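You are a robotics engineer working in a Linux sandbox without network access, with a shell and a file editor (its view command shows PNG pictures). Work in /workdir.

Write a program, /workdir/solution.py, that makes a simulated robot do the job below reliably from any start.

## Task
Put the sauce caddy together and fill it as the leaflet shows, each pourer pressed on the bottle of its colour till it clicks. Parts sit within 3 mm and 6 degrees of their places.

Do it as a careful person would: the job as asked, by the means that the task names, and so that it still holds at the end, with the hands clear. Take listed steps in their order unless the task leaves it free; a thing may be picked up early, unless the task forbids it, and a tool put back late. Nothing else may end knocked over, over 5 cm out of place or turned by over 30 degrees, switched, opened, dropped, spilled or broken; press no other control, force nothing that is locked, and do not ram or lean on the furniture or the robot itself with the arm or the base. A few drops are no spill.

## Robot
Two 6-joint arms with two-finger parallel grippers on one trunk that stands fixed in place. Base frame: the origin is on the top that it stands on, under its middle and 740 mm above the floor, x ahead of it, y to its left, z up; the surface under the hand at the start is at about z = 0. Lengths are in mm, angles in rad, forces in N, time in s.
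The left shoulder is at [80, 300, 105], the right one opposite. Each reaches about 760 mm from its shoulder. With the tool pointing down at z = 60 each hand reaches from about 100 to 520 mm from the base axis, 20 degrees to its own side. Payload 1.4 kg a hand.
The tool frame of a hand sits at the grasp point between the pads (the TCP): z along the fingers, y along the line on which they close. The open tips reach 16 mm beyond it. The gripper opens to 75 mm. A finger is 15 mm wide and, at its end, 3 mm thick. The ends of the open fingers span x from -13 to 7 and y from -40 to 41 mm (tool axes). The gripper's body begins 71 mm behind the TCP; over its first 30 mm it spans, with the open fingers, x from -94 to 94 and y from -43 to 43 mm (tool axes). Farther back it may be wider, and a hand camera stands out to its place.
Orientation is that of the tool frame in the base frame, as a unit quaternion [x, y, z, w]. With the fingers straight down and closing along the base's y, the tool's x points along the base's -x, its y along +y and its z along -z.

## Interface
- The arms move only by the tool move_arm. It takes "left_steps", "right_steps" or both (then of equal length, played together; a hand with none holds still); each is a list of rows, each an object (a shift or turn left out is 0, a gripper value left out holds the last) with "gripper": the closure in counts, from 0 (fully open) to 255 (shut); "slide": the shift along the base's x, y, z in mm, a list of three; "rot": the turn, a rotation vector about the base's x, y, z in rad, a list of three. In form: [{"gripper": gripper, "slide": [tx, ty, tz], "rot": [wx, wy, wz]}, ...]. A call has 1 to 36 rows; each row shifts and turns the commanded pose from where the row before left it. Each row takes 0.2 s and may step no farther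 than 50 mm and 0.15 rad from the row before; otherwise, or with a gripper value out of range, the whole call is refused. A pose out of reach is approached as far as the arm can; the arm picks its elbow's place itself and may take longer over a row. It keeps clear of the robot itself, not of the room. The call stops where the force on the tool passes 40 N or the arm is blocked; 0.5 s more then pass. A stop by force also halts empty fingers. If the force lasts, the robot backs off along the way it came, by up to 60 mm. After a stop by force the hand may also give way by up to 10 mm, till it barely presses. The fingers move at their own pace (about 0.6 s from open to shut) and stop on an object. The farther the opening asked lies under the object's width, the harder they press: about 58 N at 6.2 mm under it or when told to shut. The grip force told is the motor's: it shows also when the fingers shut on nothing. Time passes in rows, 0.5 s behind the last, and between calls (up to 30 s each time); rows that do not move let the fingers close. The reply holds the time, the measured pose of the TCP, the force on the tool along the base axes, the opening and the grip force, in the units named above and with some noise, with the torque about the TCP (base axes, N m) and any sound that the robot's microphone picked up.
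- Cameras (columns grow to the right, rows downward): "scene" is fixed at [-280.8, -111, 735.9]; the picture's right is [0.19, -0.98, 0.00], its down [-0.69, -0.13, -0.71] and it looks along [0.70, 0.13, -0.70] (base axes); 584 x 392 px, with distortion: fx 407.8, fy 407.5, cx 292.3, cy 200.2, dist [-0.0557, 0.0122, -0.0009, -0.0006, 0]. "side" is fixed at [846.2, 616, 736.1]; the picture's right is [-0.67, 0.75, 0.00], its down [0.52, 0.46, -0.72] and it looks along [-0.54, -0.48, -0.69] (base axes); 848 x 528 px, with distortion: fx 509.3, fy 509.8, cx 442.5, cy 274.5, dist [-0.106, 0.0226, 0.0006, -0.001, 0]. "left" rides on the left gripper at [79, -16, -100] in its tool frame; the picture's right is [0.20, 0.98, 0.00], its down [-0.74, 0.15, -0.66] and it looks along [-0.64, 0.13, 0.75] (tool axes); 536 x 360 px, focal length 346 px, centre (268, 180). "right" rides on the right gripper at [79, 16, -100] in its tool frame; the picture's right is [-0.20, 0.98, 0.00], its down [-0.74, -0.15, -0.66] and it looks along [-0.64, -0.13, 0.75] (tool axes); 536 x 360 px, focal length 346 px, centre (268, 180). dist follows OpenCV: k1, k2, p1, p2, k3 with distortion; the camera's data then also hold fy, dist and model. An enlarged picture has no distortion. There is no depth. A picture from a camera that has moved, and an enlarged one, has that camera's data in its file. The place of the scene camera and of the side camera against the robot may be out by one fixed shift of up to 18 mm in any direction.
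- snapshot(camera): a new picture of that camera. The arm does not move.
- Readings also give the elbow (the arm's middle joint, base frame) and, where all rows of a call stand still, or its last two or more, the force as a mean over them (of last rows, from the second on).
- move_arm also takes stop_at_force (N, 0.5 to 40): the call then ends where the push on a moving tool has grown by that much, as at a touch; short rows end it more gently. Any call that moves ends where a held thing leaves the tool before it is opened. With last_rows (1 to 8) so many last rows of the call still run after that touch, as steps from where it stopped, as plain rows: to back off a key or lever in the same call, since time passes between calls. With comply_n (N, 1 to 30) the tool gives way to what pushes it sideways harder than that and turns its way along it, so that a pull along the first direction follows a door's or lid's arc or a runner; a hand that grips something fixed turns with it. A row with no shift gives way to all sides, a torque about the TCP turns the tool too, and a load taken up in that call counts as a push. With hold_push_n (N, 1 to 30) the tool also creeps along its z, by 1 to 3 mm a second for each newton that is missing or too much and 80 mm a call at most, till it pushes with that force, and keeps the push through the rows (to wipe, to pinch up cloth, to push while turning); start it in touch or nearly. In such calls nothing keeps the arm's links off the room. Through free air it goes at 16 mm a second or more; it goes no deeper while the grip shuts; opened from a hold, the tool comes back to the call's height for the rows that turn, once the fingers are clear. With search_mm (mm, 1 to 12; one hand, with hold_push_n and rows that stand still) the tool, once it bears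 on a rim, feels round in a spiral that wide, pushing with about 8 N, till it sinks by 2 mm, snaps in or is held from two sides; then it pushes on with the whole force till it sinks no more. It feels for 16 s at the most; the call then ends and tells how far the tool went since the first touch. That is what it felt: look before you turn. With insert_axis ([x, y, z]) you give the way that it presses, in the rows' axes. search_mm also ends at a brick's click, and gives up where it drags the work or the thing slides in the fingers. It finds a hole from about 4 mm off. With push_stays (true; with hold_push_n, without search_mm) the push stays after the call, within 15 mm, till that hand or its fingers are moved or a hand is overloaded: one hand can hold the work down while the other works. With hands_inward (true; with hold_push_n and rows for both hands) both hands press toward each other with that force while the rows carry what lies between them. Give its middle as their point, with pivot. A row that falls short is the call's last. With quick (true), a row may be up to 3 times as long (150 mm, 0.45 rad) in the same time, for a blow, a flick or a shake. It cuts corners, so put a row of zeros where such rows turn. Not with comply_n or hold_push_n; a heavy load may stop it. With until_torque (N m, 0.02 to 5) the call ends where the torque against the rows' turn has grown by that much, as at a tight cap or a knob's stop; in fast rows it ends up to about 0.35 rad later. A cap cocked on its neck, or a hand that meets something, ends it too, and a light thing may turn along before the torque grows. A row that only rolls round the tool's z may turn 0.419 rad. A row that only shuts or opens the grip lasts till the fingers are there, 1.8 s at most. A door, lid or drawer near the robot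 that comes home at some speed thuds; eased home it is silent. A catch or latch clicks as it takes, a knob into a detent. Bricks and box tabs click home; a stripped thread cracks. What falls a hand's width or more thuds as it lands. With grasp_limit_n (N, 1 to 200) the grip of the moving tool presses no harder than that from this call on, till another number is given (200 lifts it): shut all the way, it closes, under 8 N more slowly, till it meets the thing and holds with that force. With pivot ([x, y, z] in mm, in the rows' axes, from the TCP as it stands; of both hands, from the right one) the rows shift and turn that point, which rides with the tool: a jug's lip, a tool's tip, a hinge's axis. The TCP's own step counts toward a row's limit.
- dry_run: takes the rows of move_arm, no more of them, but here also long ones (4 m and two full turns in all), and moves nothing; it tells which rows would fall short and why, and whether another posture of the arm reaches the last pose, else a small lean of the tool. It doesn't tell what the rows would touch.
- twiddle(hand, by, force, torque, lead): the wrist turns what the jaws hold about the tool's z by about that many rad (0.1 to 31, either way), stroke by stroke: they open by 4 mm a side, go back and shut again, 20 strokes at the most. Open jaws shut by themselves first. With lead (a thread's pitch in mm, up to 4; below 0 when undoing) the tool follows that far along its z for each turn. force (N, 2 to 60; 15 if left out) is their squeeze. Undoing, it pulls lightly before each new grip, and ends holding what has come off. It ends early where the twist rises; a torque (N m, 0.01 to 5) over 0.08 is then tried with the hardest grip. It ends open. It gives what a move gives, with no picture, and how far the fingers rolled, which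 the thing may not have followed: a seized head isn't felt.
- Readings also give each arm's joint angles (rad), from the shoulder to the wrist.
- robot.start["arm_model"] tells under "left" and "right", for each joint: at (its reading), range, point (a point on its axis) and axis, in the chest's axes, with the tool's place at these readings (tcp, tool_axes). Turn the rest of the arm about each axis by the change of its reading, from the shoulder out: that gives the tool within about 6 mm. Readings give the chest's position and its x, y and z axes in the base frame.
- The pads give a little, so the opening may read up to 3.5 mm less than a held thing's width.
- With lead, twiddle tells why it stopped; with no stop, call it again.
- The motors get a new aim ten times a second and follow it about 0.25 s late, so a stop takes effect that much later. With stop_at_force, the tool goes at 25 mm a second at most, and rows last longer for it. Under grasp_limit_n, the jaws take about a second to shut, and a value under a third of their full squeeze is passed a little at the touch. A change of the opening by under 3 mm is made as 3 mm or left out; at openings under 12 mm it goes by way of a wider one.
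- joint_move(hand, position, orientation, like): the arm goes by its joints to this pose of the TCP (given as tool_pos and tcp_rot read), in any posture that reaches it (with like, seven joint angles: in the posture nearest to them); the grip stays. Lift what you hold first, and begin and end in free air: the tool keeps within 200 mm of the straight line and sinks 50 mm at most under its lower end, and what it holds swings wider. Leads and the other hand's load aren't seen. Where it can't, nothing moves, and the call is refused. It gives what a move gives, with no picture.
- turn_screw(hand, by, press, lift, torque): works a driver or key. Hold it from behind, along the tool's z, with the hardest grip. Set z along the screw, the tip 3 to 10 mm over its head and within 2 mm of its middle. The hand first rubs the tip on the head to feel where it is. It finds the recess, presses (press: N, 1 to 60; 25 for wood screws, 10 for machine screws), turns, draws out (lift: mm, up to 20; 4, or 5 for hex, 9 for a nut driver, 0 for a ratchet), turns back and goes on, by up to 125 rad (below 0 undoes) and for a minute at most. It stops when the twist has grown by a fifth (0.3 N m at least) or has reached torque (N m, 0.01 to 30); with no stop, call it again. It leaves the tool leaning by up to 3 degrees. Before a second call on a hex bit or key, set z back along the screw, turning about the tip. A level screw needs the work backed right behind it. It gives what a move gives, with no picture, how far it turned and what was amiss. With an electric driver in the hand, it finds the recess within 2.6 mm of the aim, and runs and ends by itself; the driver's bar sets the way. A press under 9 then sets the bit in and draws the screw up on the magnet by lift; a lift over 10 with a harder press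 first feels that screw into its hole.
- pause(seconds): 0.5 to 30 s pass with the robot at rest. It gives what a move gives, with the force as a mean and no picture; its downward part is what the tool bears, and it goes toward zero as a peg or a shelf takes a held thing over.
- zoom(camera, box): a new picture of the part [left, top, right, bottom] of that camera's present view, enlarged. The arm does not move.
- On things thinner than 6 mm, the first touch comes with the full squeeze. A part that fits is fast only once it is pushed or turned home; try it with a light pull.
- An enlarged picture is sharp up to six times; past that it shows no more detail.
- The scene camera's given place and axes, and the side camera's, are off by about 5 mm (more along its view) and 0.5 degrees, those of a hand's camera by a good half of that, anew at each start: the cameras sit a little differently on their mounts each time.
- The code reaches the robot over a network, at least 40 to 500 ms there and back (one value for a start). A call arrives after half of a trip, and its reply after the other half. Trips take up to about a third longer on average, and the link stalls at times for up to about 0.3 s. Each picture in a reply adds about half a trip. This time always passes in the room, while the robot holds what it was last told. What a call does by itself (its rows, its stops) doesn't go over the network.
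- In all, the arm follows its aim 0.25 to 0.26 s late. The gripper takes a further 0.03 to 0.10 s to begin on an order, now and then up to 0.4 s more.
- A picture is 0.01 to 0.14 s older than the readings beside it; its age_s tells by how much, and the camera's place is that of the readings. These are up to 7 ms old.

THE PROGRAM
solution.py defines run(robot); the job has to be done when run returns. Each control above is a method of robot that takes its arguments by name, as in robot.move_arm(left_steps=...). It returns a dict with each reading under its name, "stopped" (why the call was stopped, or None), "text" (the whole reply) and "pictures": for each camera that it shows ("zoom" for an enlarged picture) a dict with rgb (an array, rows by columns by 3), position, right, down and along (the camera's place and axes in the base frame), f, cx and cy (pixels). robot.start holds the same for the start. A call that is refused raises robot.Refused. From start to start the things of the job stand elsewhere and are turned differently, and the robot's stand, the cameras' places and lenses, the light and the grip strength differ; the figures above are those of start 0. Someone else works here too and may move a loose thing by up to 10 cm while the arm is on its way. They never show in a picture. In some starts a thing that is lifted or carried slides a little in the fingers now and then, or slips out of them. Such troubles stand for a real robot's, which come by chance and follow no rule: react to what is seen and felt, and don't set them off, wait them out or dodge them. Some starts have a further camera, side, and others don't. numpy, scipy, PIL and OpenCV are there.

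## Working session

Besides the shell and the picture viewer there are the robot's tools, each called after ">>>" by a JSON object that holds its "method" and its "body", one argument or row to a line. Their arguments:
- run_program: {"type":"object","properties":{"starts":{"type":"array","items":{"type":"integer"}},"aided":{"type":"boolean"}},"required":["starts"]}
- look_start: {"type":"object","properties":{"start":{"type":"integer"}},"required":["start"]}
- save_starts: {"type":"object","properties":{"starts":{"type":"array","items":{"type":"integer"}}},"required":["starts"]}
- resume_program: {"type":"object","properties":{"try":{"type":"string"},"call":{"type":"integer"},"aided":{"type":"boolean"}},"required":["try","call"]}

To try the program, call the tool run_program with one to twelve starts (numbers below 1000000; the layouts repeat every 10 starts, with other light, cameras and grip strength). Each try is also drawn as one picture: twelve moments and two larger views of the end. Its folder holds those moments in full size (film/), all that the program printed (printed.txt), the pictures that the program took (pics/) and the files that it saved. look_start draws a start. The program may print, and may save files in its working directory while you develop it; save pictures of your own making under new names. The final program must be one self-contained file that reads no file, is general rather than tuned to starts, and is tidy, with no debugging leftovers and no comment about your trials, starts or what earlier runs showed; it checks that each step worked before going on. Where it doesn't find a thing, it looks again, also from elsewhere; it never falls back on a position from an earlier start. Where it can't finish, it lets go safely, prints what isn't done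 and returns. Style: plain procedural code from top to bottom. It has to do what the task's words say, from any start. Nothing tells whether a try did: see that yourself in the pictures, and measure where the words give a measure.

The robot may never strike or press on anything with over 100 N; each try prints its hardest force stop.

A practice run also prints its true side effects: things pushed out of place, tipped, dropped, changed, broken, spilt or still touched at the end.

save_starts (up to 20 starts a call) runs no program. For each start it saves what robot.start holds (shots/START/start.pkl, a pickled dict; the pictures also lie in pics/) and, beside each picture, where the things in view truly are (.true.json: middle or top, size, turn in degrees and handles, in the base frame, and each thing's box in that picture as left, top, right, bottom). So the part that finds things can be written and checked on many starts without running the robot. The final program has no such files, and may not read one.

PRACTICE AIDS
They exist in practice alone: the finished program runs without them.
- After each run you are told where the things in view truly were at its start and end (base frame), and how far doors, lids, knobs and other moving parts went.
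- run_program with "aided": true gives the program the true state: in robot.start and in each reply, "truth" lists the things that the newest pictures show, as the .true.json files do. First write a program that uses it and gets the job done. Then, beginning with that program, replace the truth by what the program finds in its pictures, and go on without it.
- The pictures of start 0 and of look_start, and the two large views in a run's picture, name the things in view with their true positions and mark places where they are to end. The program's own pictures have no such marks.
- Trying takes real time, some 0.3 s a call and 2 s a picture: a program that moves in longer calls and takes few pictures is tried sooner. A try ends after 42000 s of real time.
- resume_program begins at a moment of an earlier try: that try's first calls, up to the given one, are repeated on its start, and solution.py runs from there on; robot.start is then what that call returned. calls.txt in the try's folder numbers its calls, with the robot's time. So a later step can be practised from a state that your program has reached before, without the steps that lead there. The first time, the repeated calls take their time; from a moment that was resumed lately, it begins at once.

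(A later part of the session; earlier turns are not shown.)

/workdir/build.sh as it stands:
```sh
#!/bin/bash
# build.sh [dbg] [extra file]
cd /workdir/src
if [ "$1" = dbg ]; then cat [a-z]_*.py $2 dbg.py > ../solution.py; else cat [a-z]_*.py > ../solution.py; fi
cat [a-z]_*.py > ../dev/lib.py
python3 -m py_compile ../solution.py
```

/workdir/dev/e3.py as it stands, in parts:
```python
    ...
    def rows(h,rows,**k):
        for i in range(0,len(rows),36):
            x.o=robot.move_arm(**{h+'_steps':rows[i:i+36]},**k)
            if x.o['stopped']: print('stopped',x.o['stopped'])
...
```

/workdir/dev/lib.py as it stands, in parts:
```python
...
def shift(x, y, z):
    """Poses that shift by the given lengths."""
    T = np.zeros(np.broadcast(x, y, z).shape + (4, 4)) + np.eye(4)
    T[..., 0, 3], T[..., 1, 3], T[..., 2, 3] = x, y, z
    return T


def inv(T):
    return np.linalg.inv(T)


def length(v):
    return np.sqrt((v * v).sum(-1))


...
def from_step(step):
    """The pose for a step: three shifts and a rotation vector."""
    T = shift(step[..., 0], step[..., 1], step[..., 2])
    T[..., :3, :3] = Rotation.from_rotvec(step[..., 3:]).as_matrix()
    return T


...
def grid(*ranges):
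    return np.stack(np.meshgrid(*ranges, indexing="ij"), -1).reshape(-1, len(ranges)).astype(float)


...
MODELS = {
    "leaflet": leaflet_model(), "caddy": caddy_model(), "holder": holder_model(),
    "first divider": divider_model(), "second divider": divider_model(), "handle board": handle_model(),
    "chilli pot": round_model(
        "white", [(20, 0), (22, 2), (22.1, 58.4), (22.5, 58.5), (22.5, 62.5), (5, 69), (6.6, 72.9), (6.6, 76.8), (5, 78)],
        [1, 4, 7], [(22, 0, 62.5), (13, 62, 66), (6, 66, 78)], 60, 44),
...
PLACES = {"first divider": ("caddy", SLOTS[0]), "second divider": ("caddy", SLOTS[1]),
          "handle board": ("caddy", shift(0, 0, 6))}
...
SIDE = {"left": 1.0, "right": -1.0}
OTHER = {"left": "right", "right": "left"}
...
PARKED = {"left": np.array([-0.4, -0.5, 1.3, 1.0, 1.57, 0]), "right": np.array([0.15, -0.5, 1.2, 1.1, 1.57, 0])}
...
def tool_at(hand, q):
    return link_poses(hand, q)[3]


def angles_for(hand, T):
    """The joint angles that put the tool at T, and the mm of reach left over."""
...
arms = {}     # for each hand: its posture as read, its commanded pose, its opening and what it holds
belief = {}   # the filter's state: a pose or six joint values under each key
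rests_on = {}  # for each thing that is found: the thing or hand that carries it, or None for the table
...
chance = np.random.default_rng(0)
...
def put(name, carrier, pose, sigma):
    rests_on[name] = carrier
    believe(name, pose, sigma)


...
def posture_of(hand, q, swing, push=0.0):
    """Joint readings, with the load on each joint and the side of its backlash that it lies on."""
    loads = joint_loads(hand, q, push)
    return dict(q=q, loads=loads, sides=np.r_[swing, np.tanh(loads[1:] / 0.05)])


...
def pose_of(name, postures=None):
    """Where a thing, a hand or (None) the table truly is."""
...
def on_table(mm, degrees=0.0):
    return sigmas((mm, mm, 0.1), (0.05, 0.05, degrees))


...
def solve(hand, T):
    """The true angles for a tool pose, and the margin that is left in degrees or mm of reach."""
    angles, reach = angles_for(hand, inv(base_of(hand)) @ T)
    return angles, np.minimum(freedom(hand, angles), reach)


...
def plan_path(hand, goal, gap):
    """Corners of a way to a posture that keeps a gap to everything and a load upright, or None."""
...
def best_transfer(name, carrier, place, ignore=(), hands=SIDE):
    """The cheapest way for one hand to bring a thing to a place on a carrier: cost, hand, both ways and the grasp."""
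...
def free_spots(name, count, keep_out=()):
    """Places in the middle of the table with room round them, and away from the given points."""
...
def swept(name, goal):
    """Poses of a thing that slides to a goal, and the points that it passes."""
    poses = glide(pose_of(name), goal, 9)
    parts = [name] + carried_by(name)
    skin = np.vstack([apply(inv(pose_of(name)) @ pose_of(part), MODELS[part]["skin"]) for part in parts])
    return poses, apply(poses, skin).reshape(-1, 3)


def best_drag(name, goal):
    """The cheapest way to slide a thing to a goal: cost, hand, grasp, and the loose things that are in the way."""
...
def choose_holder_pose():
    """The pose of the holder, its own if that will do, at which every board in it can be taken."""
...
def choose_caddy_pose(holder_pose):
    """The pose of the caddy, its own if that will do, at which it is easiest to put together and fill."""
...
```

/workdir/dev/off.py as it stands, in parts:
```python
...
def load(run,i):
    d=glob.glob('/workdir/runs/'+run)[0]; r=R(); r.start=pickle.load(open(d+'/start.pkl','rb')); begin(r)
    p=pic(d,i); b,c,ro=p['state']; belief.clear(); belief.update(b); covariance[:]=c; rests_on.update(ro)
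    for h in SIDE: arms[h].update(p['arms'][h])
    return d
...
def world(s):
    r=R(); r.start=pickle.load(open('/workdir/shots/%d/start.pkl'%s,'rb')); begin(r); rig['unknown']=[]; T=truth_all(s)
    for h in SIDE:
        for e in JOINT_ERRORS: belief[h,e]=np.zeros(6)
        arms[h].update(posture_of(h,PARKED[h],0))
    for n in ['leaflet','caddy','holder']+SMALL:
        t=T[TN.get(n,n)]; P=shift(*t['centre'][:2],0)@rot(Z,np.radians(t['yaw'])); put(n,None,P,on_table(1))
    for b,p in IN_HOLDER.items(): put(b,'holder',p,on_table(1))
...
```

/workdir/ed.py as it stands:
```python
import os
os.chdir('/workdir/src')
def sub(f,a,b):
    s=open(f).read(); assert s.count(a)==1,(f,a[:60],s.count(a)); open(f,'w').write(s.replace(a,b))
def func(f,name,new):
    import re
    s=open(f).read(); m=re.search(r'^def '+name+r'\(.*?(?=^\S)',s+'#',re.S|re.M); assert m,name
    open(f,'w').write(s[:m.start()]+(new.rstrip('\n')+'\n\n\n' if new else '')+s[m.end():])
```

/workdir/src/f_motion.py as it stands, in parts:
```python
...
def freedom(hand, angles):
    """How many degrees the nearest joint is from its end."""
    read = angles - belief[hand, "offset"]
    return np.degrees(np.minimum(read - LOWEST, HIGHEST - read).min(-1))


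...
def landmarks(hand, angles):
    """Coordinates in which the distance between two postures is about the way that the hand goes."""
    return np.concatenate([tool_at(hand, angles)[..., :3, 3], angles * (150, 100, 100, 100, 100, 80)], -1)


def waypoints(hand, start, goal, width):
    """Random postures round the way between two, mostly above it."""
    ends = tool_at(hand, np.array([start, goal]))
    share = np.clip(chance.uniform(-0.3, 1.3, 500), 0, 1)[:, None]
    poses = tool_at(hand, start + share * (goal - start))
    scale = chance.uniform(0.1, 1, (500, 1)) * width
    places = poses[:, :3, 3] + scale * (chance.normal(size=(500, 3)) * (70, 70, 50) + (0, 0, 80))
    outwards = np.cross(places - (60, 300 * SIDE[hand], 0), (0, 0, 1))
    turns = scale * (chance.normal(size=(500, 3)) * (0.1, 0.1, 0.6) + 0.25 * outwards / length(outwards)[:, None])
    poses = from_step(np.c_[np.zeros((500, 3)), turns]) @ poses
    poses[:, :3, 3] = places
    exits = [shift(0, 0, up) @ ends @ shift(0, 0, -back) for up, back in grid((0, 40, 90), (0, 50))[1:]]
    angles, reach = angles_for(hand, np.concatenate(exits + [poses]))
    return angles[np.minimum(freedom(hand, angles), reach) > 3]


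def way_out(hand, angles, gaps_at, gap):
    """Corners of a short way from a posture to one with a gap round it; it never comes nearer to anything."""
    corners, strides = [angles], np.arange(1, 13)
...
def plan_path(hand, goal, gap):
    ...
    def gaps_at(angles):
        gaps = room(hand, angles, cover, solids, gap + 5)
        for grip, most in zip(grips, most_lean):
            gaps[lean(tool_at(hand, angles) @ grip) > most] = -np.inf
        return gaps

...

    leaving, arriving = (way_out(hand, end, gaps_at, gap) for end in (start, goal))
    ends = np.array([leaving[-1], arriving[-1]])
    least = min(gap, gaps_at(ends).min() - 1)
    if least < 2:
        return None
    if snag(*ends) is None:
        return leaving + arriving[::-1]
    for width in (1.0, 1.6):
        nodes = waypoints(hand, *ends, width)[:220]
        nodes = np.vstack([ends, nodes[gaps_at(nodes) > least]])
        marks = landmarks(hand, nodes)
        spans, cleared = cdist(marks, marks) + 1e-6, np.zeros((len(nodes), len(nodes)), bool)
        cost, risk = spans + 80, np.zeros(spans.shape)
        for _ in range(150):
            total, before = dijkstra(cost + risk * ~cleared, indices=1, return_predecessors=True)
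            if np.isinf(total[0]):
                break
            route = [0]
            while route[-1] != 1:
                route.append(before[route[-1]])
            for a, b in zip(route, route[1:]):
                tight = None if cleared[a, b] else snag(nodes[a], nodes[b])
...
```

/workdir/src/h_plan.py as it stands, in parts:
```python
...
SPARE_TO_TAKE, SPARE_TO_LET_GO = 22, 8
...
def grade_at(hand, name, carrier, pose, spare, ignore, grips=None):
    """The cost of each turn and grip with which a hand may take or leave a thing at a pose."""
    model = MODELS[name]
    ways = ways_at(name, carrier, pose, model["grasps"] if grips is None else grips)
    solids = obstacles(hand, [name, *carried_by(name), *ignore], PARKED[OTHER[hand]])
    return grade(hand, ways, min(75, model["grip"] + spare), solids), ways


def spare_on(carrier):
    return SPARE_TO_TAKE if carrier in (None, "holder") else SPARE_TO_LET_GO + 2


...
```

View /workdir/runs/015_start43/film.png

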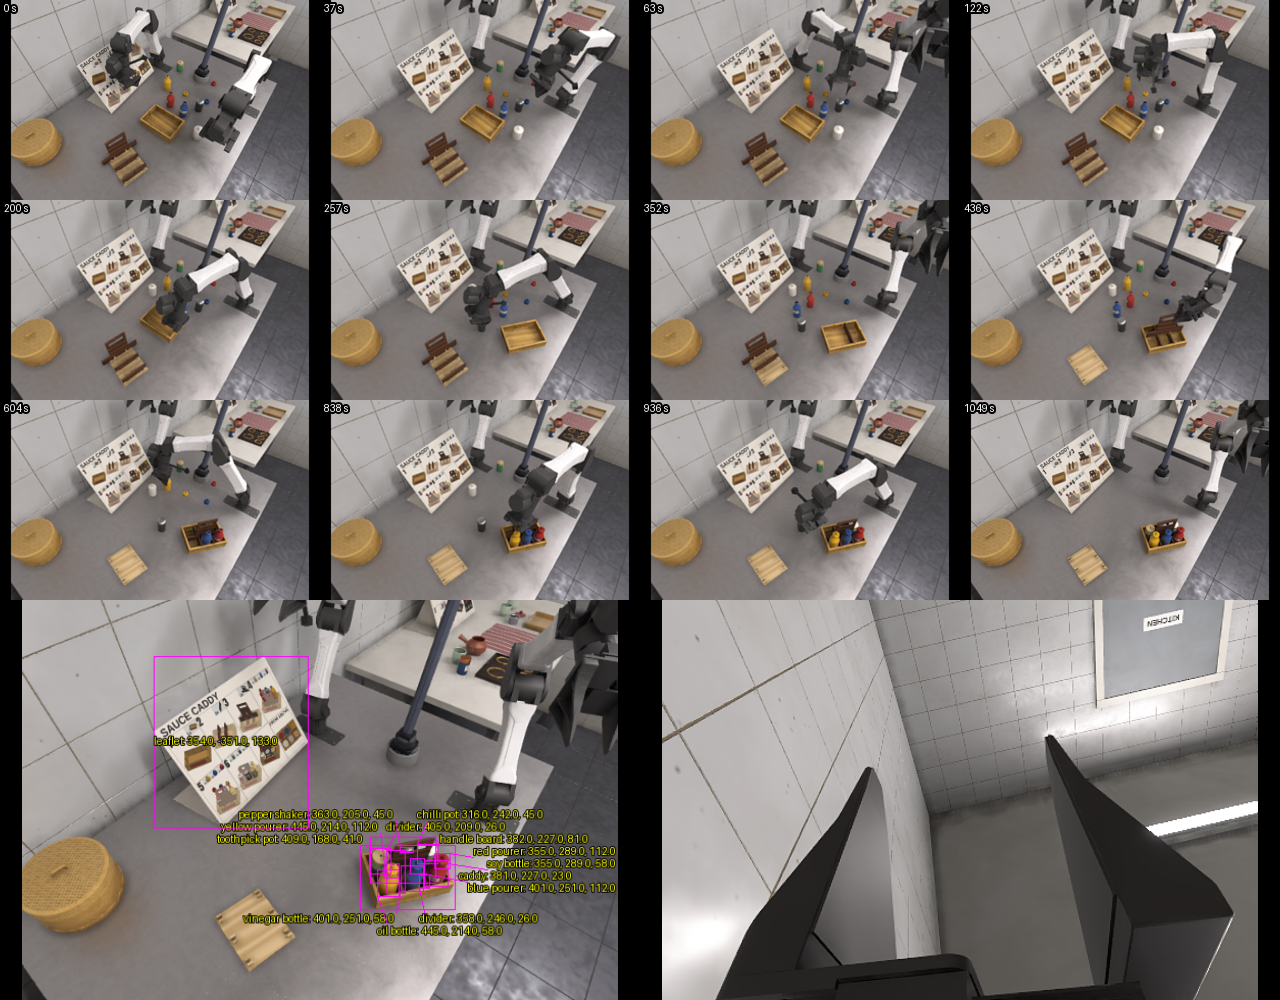

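```bash
cd /workdir && cp -r src src_015
cat > dev/t26.py <<'E'
# benchmark of the path planner over all transfers of a layout
from off import *
import sys,time
def attach(hand,name,tool,grasp):
    q=solve(hand,tool)[0]; arms[hand].update(posture_of(hand,q,0)); arms[hand]['opening']=MODELS[name]['grip']
for s in map(int,sys.argv[1:]):
    world(s)
    try: H,C=pickle.load(open('plan%d.pkl'%s,'rb'))
    except Exception: H=choose_holder_pose(); C=choose_caddy_pose(H); pickle.dump((H,C),open('plan%d.pkl'%s,'wb'))
    for n in best_drag('caddy',C)[3] if not np.allclose(C,pose_of('caddy')) else []:
        belief[n]=free_spots(n,1,swept('caddy',C)[1])[0]
    belief['caddy']=C; belief['holder']=H; o=[]
    for n,(c,p) in PLACES.items():
        cost,hand,take,leave,grasp=best_transfer(n,c,p)
        if hand:
            arms[OTHER[hand]].update(posture_of(OTHER[hand],PARKED[OTHER[hand]],0))
            arms[hand]['opening']=min(75,MODELS[n]['grip']+22); r=[]
            for leg in (0,1):
                if leg: attach(hand,n,take[2],grasp); put(n,hand,inv(grasp),on_table(1))
                goal=solve(hand,shift(0,0,4)@leave[2] if leg else take[1])[0]; t=time.time()
                for g in (18,12,7):
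                    path=plan_path(hand,goal,g)
                    if path: break
                r.append('%s/%.0f'%(g if path else 'FAIL',time.time()-t))
            attach(hand,n,leave[1],grasp)
            o.append('%s %.1f%s %s'%(n[:3],cost,hand[0],' '.join(r).replace('18/0','.')))
        else: o.append(n[:3]+' inf')
        rests_on[n],belief[n]=c,p
    print('L%d'%s,' | '.join(o),flush=True)
E
cd dev && (timeout 550 python3 t26.py 0 1 2 3 4 > a.txt 2>&1 & timeout 550 python3 t26.py 5 6 7 8 9 > b.txt 2>&1; wait; cat a.txt b.txt)
```

```text
L0 fir 0.3l . . | sec 0.4l . . | han 0.7l . 18/1 | red 1.1l . 18/1 | blu 0.6l . 18/1 | yel 0.7l . 18/1 | red 0.6l . . | blu 0.7l . . | yel 1.0l . 18/1 | chi 0.7l . . | pep 0.9l . 18/1 | too 0.9l . 18/1
L1 fir 1.6r . . | sec 1.9r . . | han 1.1r . . | red 0.4r . . | blu 0.7r . . | yel 0.5r . . | red 0.8r . . | blu 1.8l . . | yel 0.8r . . | chi 3.2r . 18/1 | pep 2.5r . FAIL/8 | too 0.7r . .
L2 fir 0.4l . 18/1 | sec 0.4l . 18/1 | han 0.6l . 18/1 | red 0.9l . 18/2 | blu 0.9l . 18/1 | yel 0.8l . 18/1 | red 0.8l . 18/1 | blu 0.7l . 18/1 | yel 0.7l . . | chi 0.7l . 18/1 | pep 1.0l . 18/1 | too 0.7l . .
L3 fir inf | sec inf | han 3.7l . . | red 0.5l . 18/1 | blu 0.8l . 18/1 | yel 0.6l . 18/1 | red 0.7l . . | blu 0.8l . . | yel 0.7l . . | chi 0.8l . . | pep 0.8l . . | too 1.3l . .
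L4 fir 1.6l . . | sec 1.8l . . | han 2.6l . . | red 0.7r . . | blu 0.6r . . | yel 0.6r . . | red 0.6r . . | blu 0.8r . . | yel 0.7l . . | chi 0.7r . 18/1 | pep 1.0r . . | too 1.4l . .
L5 fir 1.1l . . | sec 1.4l . . | han 2.2l . . | red 1.8r . 18/1 | blu 2.2r . 18/1 | yel 0.8l . 18/1 | red 1.7l . . | blu 2.3r . 18/1 | yel 0.8r . . | chi 2.0l . . | pep 1.5l . . | too 1.6r . 18/1
L6 fir 0.3l . . | sec 0.4l . 18/1 | han 0.6l . . | red 0.4l . 18/1 | blu inf | yel 0.4l . 18/1 | red 0.7l . . | blu 0.9l . 18/1 | yel 1.2l . 18/1 | chi 0.7l . 18/1 | pep 0.8l . 18/1 | too 2.4r . 18/1
L7 fir 1.5l . . | sec 1.7l . . | han 1.5l . . | red 2.0r . . | blu 2.6r . FAIL/6 | yel 0.6l . . | red 1.4r . . | blu 1.1r . . | yel 1.2l . . | chi 1.9l . 18/2 | pep 1.6l . 18/1 | too 1.2r . .
L8 fir 0.6l . . | sec 0.9l . . | han 1.9l . . | red 1.3l . 18/2 | blu 1.5l . 18/1 | yel 0.4l . 18/1 | red 0.7l . 18/1 | blu 1.2l . . | yel 0.5l . 18/1 | chi 0.9l . 18/1 | pep 1.6l . . | too 1.1l . .
L9 fir 1.1r . 18/1 | sec 0.6r . . | han 0.9r . 18/1 | red 1.4l . FAIL/9 | blu 0.9l . 18/1 | yel 0.9r . 18/1 | red 0.5l . . | blu 0.6l . . | yel 0.6l . . | chi 2.1l . . | pep 0.8l . 18/1 | too 1.3l . 18/1
```

```bash
cd /workdir && cat > e_tmp.py <<'E'
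from ed import *
func('f_motion.py','waypoints','''
def waypoints(hand, start, goal, width):
    """Random postures round the way between two, mostly above it; the higher ones lean outwards."""
    count, ends = 900, tool_at(hand, np.array([start, goal]))
    share = np.clip(chance.uniform(-0.3, 1.3, (count, 1)), 0, 1)
    angles = start + share * (goal - start)
    angles[:, 5] += chance.normal(0, 0.25 * width, count) * (goal[5] - start[5])
    poses, scale = tool_at(hand, angles), chance.uniform(0.1, 1, (count, 1)) * width
    places = poses[:, :3, 3] + scale * (chance.normal(size=(count, 3)) * (70, 70, 50) + (0, 0, 80))
    outwards = np.cross(places - (60, 300 * SIDE[hand], 0), (0, 0, 1))
    turns = scale * chance.normal(size=(count, 3)) * (0.05, 0.05, 0.4)
    turns += outwards / length(outwards)[:, None] * np.clip((places[:, 2:] - 90) / 400, 0, 0.5) * chance.uniform(0, 1.3, (count, 1))
    poses = from_step(np.c_[np.zeros((count, 3)), turns]) @ poses
    poses[:, :3, 3] = places
    exits = [shift(0, 0, up) @ ends @ shift(0, 0, -back) for up, back in grid((0, 40, 90), (0, 50))[1:]]
    angles, reach = angles_for(hand, np.concatenate(exits + [poses]))
    return angles[np.minimum(freedom(hand, angles), reach) > 3]
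''')
sub('f_motion.py','''    for width in (1.0, 1.6):
        nodes = waypoints(hand, *ends, width)[:220]
        nodes = np.vstack([ends, nodes[gaps_at(nodes) > least]])
        marks = landmarks(hand, nodes)
        spans, cleared = cdist(marks, marks) + 1e-6, np.zeros((len(nodes), len(nodes)), bool)
        cost, risk = spans + 80, np.zeros(spans.shape)
''','''    for width, count in ((1.0, 200), (1.6, 350), (2.2, 500)):
        nodes = waypoints(hand, *ends, width)[:count]
        nodes = np.vstack([ends, nodes[gaps_at(nodes) > least]])
        marks = landmarks(hand, nodes)
        spans, cleared = cdist(marks, marks) + 1e-6, np.zeros((len(nodes), len(nodes)), bool)
        cost, risk = 80 + spans + (width - 1) * spans ** 2 / 200, np.zeros(spans.shape)
''')
func('h_plan.py','best_transfer','''
def arm_work(hand, starts, goals):
    """What it costs to swing an arm from each of some postures to each of others."""
    return 0.1 * cdist(starts, goals)


def best_transfer(name, carrier, place, ignore=(), hands=SIDE):
    """The cheapest way for one hand to bring a thing to a place on a carrier: cost, hand, both ways and the grasp."""
    best = (np.inf, None, None, None, None)
    for hand in hands:
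        taking, take_ways = grade_at(hand, name, rests_on[name], pose_of(name), spare_on(rests_on[name]), ignore)
        usable = np.flatnonzero(taking.min(0) < best[0])
        if not len(usable):
            continue
        grasps = MODELS[name]["grasps"][usable]
        leaving, leave_ways = grade_at(hand, name, carrier, pose_of(carrier) @ place, SPARE_TO_LET_GO, ignore, grasps)
        for k, grasp in enumerate(grasps):
            takes, leaves = take_ways[:, usable[k]], leave_ways[:, k]
            totals = taking[:, usable[k], None] + leaving[:, k] + arm_work(solve(hand, takes[:, 0])[0], solve(hand, leaves[:, 0])[0])
            first, last = np.unravel_index(totals.argmin(), totals.shape)
            if totals[first, last] < best[0]:
                best = (totals[first, last], hand, takes[first], leaves[last], grasp)
    return best
''')
sub('h_plan.py','def arm_work(hand, starts','def arm_work(starts')
E
python3 e_tmp.py && ./build.sh dbg && cd dev && (timeout 550 python3 t26.py 0 1 2 3 4 > a.txt 2>&1 & timeout 550 python3 t26.py 5 6 7 8 9 > b.txt 2>&1; wait; cat a.txt b.txt)
```

```text
L0 fir 0.5l . . | sec 0.5l . . | han 0.8l . . | red 1.2l . 18/1 | blu 0.7l . 18/1 | yel 0.8l . 18/1 | red 0.7l . . | blu 0.9l . . | yel 1.1l . 18/1 | chi 0.9l . . | pep 1.0l . 18/1 | too 1.0l . 18/1
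L1 fir 1.8r . . | sec 2.1r . . | han 1.3r . . | red 0.7r . . | blu 0.8r . . | yel 0.6r . . | red 0.9r . . | blu 1.9l . . | yel 0.9r . . | chi 1.0r . 18/1 | pep 2.7r . 18/1 | too 0.9r 18/1 .
L2 fir 0.6l . . | sec 0.6l . . | han 0.8l . 18/1 | red 1.0l . 18/1 | blu 1.2l . 18/1 | yel 0.9l . 18/1 | red 0.9l . . | blu 0.7l . 18/1 | yel 0.9l . 18/1 | chi 0.8l . 18/1 | pep 1.1l . 18/1 | too 0.8l . 18/1
L3 fir inf | sec inf | han 3.9l . . | red 0.6l . . | blu 0.8l . . | yel 0.7l . 18/1 | red 1.0l . . | blu 0.9l . . | yel 0.8l . . | chi 2.3l . 18/1 | pep 0.8l . . | too 1.7l . .
L4 fir 1.7l . . | sec 1.9l . . | han 2.8l . 18/1 | red 1.0r . 18/1 | blu 0.7r . . | yel 0.7r . . | red 0.7r . . | blu 0.9r . . | yel 0.8l . . | chi 0.8r . 18/2 | pep 1.2r . 18/1 | too 1.5l . .
L5 fir 1.2l . . | sec 1.6l . . | han 2.3l . 18/1 | red 2.0r . 18/1 | blu 2.4r . . | yel 0.9l . 18/1 | red 1.9l . . | blu 2.5r . 18/1 | yel 0.9r . . | chi 2.1l . 18/1 | pep 1.6l . . | too 1.7r . 18/1
L6 fir 0.5l . . | sec 0.6l . 18/1 | han 0.8l . . | red 0.6l . . | blu inf | yel 0.6l . 18/1 | red 0.8l . . | blu 1.1l . 18/1 | yel 1.3l . . | chi 0.8l . 18/1 | pep 0.9l . 18/2 | too 2.5r . .
L7 fir 1.6l . . | sec 1.8l . . | han 1.6l . . | red 2.1r . . | blu 2.8r . . | yel 0.7l . 18/1 | red 1.5r . . | blu 1.2r . . | yel 1.3l . . | chi 2.0l . 18/1 | pep 1.7l . 18/1 | too 1.2r . .
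L8 fir 0.8l . . | sec 1.1l . . | han 2.1l . . | red 1.6l . 18/2 | blu 1.8l . 18/1 | yel 0.5l . 18/1 | red 0.9l . . | blu 1.4l . . | yel 0.6l . 18/1 | chi 1.0l . . | pep 1.8l . 18/1 | too 1.2l . .
L9 fir 1.2r . . | sec 0.7r . . | han 1.1r . 18/1 | red 1.8l . FAIL/11 | blu 1.0l . 18/1 | yel 1.0r . . | red 0.6l . . | blu 0.7l . . | yel 0.7l . . | chi 2.4l . . | pep 0.9l . 18/1 | too 1.4l . .
```

```bash
cd /workdir/dev && sed -e "s/r.append('%s\/%.0f'/path or dbgp(hand,goal); r.append('%s\/%.0f'/" -e "s/^for s in map/def dbgp(hand,q):\n    q0=true_angles(hand,arms[hand]); cover,solids=tool_cover(hand),obstacles(hand); print(hand,q0,q,tool_at(hand,q0)[:3,3],tool_at(hand,q)[:3,3],np.degrees(lean(tool_at(hand,q0))))\n    for e in (q0,q): w=way_out(hand,e,lambda a:room(hand,a,cover,solids,23),18); print(room(hand,np.array(w),cover,solids),tool_at(hand,np.array(w))[:,:3,3])\n    for n in rests_on: print(n,ps(pose_of(n)),end=' ')\n    for w in (1,1.6,2.2): nodes=waypoints(hand,q0,q,w); g=room(hand,nodes,cover,solids)>16; l=lean(tool_at(hand,nodes)@belief[held_by(hand)])<.4; print(len(nodes),g.sum(),l.sum(),(g\&l).sum(),np.percentile(tool_at(hand,nodes[g\&l])[:,2,3],[10,50,90,100]))\nfor s in map/" t26.py > t27.py && python3 t27.py 9
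```

```text
left [ 1.43  0.89  0.94  1.18  2.08 -1.85] [-0.09  0.09  1.91  1.29  1.07  1.27] [ 247. -195.   74.] [318.65 204.51 124.  ] 150.00000000000003
[15.  22.1] [[ 247.   -195.     74.  ]
 [ 246.97 -194.81   88.  ]]
[ 7.07 22.24] [[318.65 204.51 124.  ]
 [333.93 214.54 133.64]]
leaflet (352,-403,177) caddy (300,141,-80) holder (564,-134,172) red bottle (247,-195,174) blue bottle (65,-136,-40) yellow bottle (261,-118,24) red pourer (190,109,178) blue pourer (143,215,-14) yellow pourer (294,-56,6) toothpick pot (359,-107,80) pepper shaker (161,-56,-10) chilli pot (-17,-217,-143) first divider (295,170,10) second divider (305,112,10) handle board (300,141,-80) 566 148 225 70 [ 94.96 144.84 187.9  247.8 ]
392 162 122 48 [107.79 154.91 204.99 268.24]
298 137 71 29 [ 97.68 145.16 206.34 247.85]
L9 fir 1.2r . 18/1 | sec 0.7r . . | han 1.1r . 18/1 | red 1.8l . FAIL/13 | blu 1.0l . 18/1 | yel 1.0r . . | red 0.6l . . | blu 0.7l . . | yel 0.7l . . | chi 2.4l . 18/1 | pep 0.9l . 18/1 | too 1.4l . .
```

```bash
cd /workdir && cat > e_tmp.py <<'E'
from ed import *
sub('f_motion.py','''def waypoints(hand, start, goal, width):
    """Random postures round the way between two, mostly above it; the higher ones lean outwards."""''','''def waypoints(hand, start, goal, width, grips):
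    """Random postures round the way between two, mostly above it. A load is upright in them, or leans to gain height."""''')
sub('f_motion.py','''    poses = from_step(np.c_[np.zeros((count, 3)), turns]) @ poses
''','''    for grip in grips:
        turns += np.cross((poses @ grip)[:, :3, 2], (0, 0, 1))
    poses = from_step(np.c_[np.zeros((count, 3)), turns]) @ poses
''')
sub('f_motion.py','waypoints(hand, *ends, width)','waypoints(hand, *ends, width, grips)')
E
python3 e_tmp.py && ./build.sh dbg && cd dev && (timeout 550 python3 t26.py 9 9 9 1 1 2 > a.txt 2>&1 & timeout 550 python3 t26.py 5 7 7 8 0 > b.txt 2>&1; wait; cat a.txt b.txt)
```

```text
L9 fir 1.2r . 18/1 | sec 0.7r . . | han 1.1r . 18/1 | red 1.8l . 12/5 | blu 1.0l . 18/1 | yel 1.0r . . | red 0.6l . . | blu 0.7l . . | yel 0.7l . . | chi 2.4l . 18/1 | pep 0.9l . . | too 1.4l . 18/1
L9 fir 1.2r . 18/1 | sec 0.7r . . | han 1.1r . 18/1 | red 1.8l . 12/4 | blu 1.0l . 18/1 | yel 1.0r . . | red 0.6l . . | blu 0.7l . . | yel 0.7l . . | chi 2.4l . . | pep 0.9l . 18/1 | too 1.4l . .
L9 fir 1.2r . 18/1 | sec 0.7r . . | han 1.1r . 18/1 | red 1.8l . 12/5 | blu 1.0l . 18/1 | yel 1.0r . 18/1 | red 0.6l . . | blu 0.7l . . | yel 0.7l . . | chi 2.4l . . | pep 0.9l . . | too 1.4l . 18/1
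L1 fir 1.8r . . | sec 2.1r . . | han 1.3r . . | red 0.7r . . | blu 0.8r . . | yel 0.6r . . | red 0.9r . . | blu 1.9l . . | yel 0.9r . . | chi 4.5r . 18/1 | pep 2.7r . 18/1 | too 0.9r . .
L1 fir 1.8r . . | sec 2.1r . . | han 1.3r . . | red 0.7r . . | blu 0.8r . . | yel 0.6r . . | red 0.9r . . | blu 1.9l . . | yel 0.9r . . | chi 4.5r . 18/1 | pep 2.7r . 18/1 | too 0.9r . .
L2 fir 0.6l . . | sec 0.6l . . | han 0.8l . . | red 1.0l . . | blu 1.2l . . | yel 0.9l . . | red 0.9l . . | blu 0.7l . . | yel 0.9l . . | chi 0.8l . 18/1 | pep 1.1l . 18/1 | too 0.8l . .
L5 fir 1.2l . . | sec 1.6l . . | han 2.3l . 18/1 | red 2.0r . 18/1 | blu 2.4r . . | yel 0.9l . 18/1 | red 1.9l . . | blu 2.5r . 18/1 | yel 0.9r . . | chi 2.1l . 18/1 | pep 1.6l . . | too 1.7r . 18/1
L7 fir 1.6l . . | sec 1.8l . . | han 1.6l . . | red 2.1r . . | blu 2.8r . . | yel 0.7l . . | red 1.5r . . | blu 1.2r . . | yel 1.3l . . | chi 2.0l . 18/2 | pep 1.7l . 18/1 | too 1.2r . .
L7 fir 1.6l . . | sec 1.8l . . | han 1.6l . . | red 2.1r . . | blu 2.8r . . | yel 0.7l . . | red 1.5r . . | blu 1.2r . . | yel 1.3l . . | chi 2.0l . 18/1 | pep 1.7l . 18/1 | too 1.2r . 18/1
L8 fir 0.8l . . | sec 1.1l . . | han 2.1l . . | red 1.6l . 18/1 | blu 1.8l . 18/1 | yel 0.5l . 18/1 | red 0.9l . 18/1 | blu 1.4l . 18/1 | yel 0.6l . 18/1 | chi 1.0l . 18/1 | pep 1.8l . 18/1 | too 1.2l . 18/1
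L0 fir 0.5l . 18/1 | sec 0.5l . . | han 0.8l . . | red 1.2l . 18/1 | blu 0.7l . 18/1 | yel 0.8l . 18/1 | red 0.7l . . | blu 0.9l . . | yel 1.1l . 18/1 | chi 0.9l . . | pep 1.0l . 18/1 | too 1.0l . 18/1
```

```bash
cd /workdir && ls runs/015_start43/pics | sed 's/^[0-9]*_//' | sort | uniq -c; ls runs/015_start43/pics | tail -4; cat runs/015_start43/printed.txt | head; python3 - <<'E'
import pickle
s=pickle.load(open('/workdir/runs/015_start43/start.pkl','rb')); print(s['truth'][1]); print([k for k in s])
E
```

```text
     97 left.json
     97 left.png
     18 right.json
     18 right.png
      1 scene.json
      1 scene.png
      1 side.json
      1 side.png
    104 zoom.json
    104 zoom.png
842_zoom.json
842_zoom.png
843_zoom.json
843_zoom.png
{'name': 'divider', 'centre': [715.0, 93.0, 25.0], 'size': [118.0, 6.0, 40.0], 'yaw': 166.0, 'tilt': 0, 'foot_top_z': [5.0, 45.0]}
['stopped', 'text', 'time', 'left_tool_pos', 'left_tcp_rot', 'left_force', 'left_wrist_torque', 'left_width', 'left_grasp_force', 'left_joint angles', 'left_elbow', 'right_tool_pos', 'right_tcp_rot', 'right_force', 'right_wrist_torque', 'right_width', 'right_grasp_force', 'right_joint angles', 'right_elbow', 'chest position', 'chest axes', 'truth', 'pictures', 'arm_model']
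```

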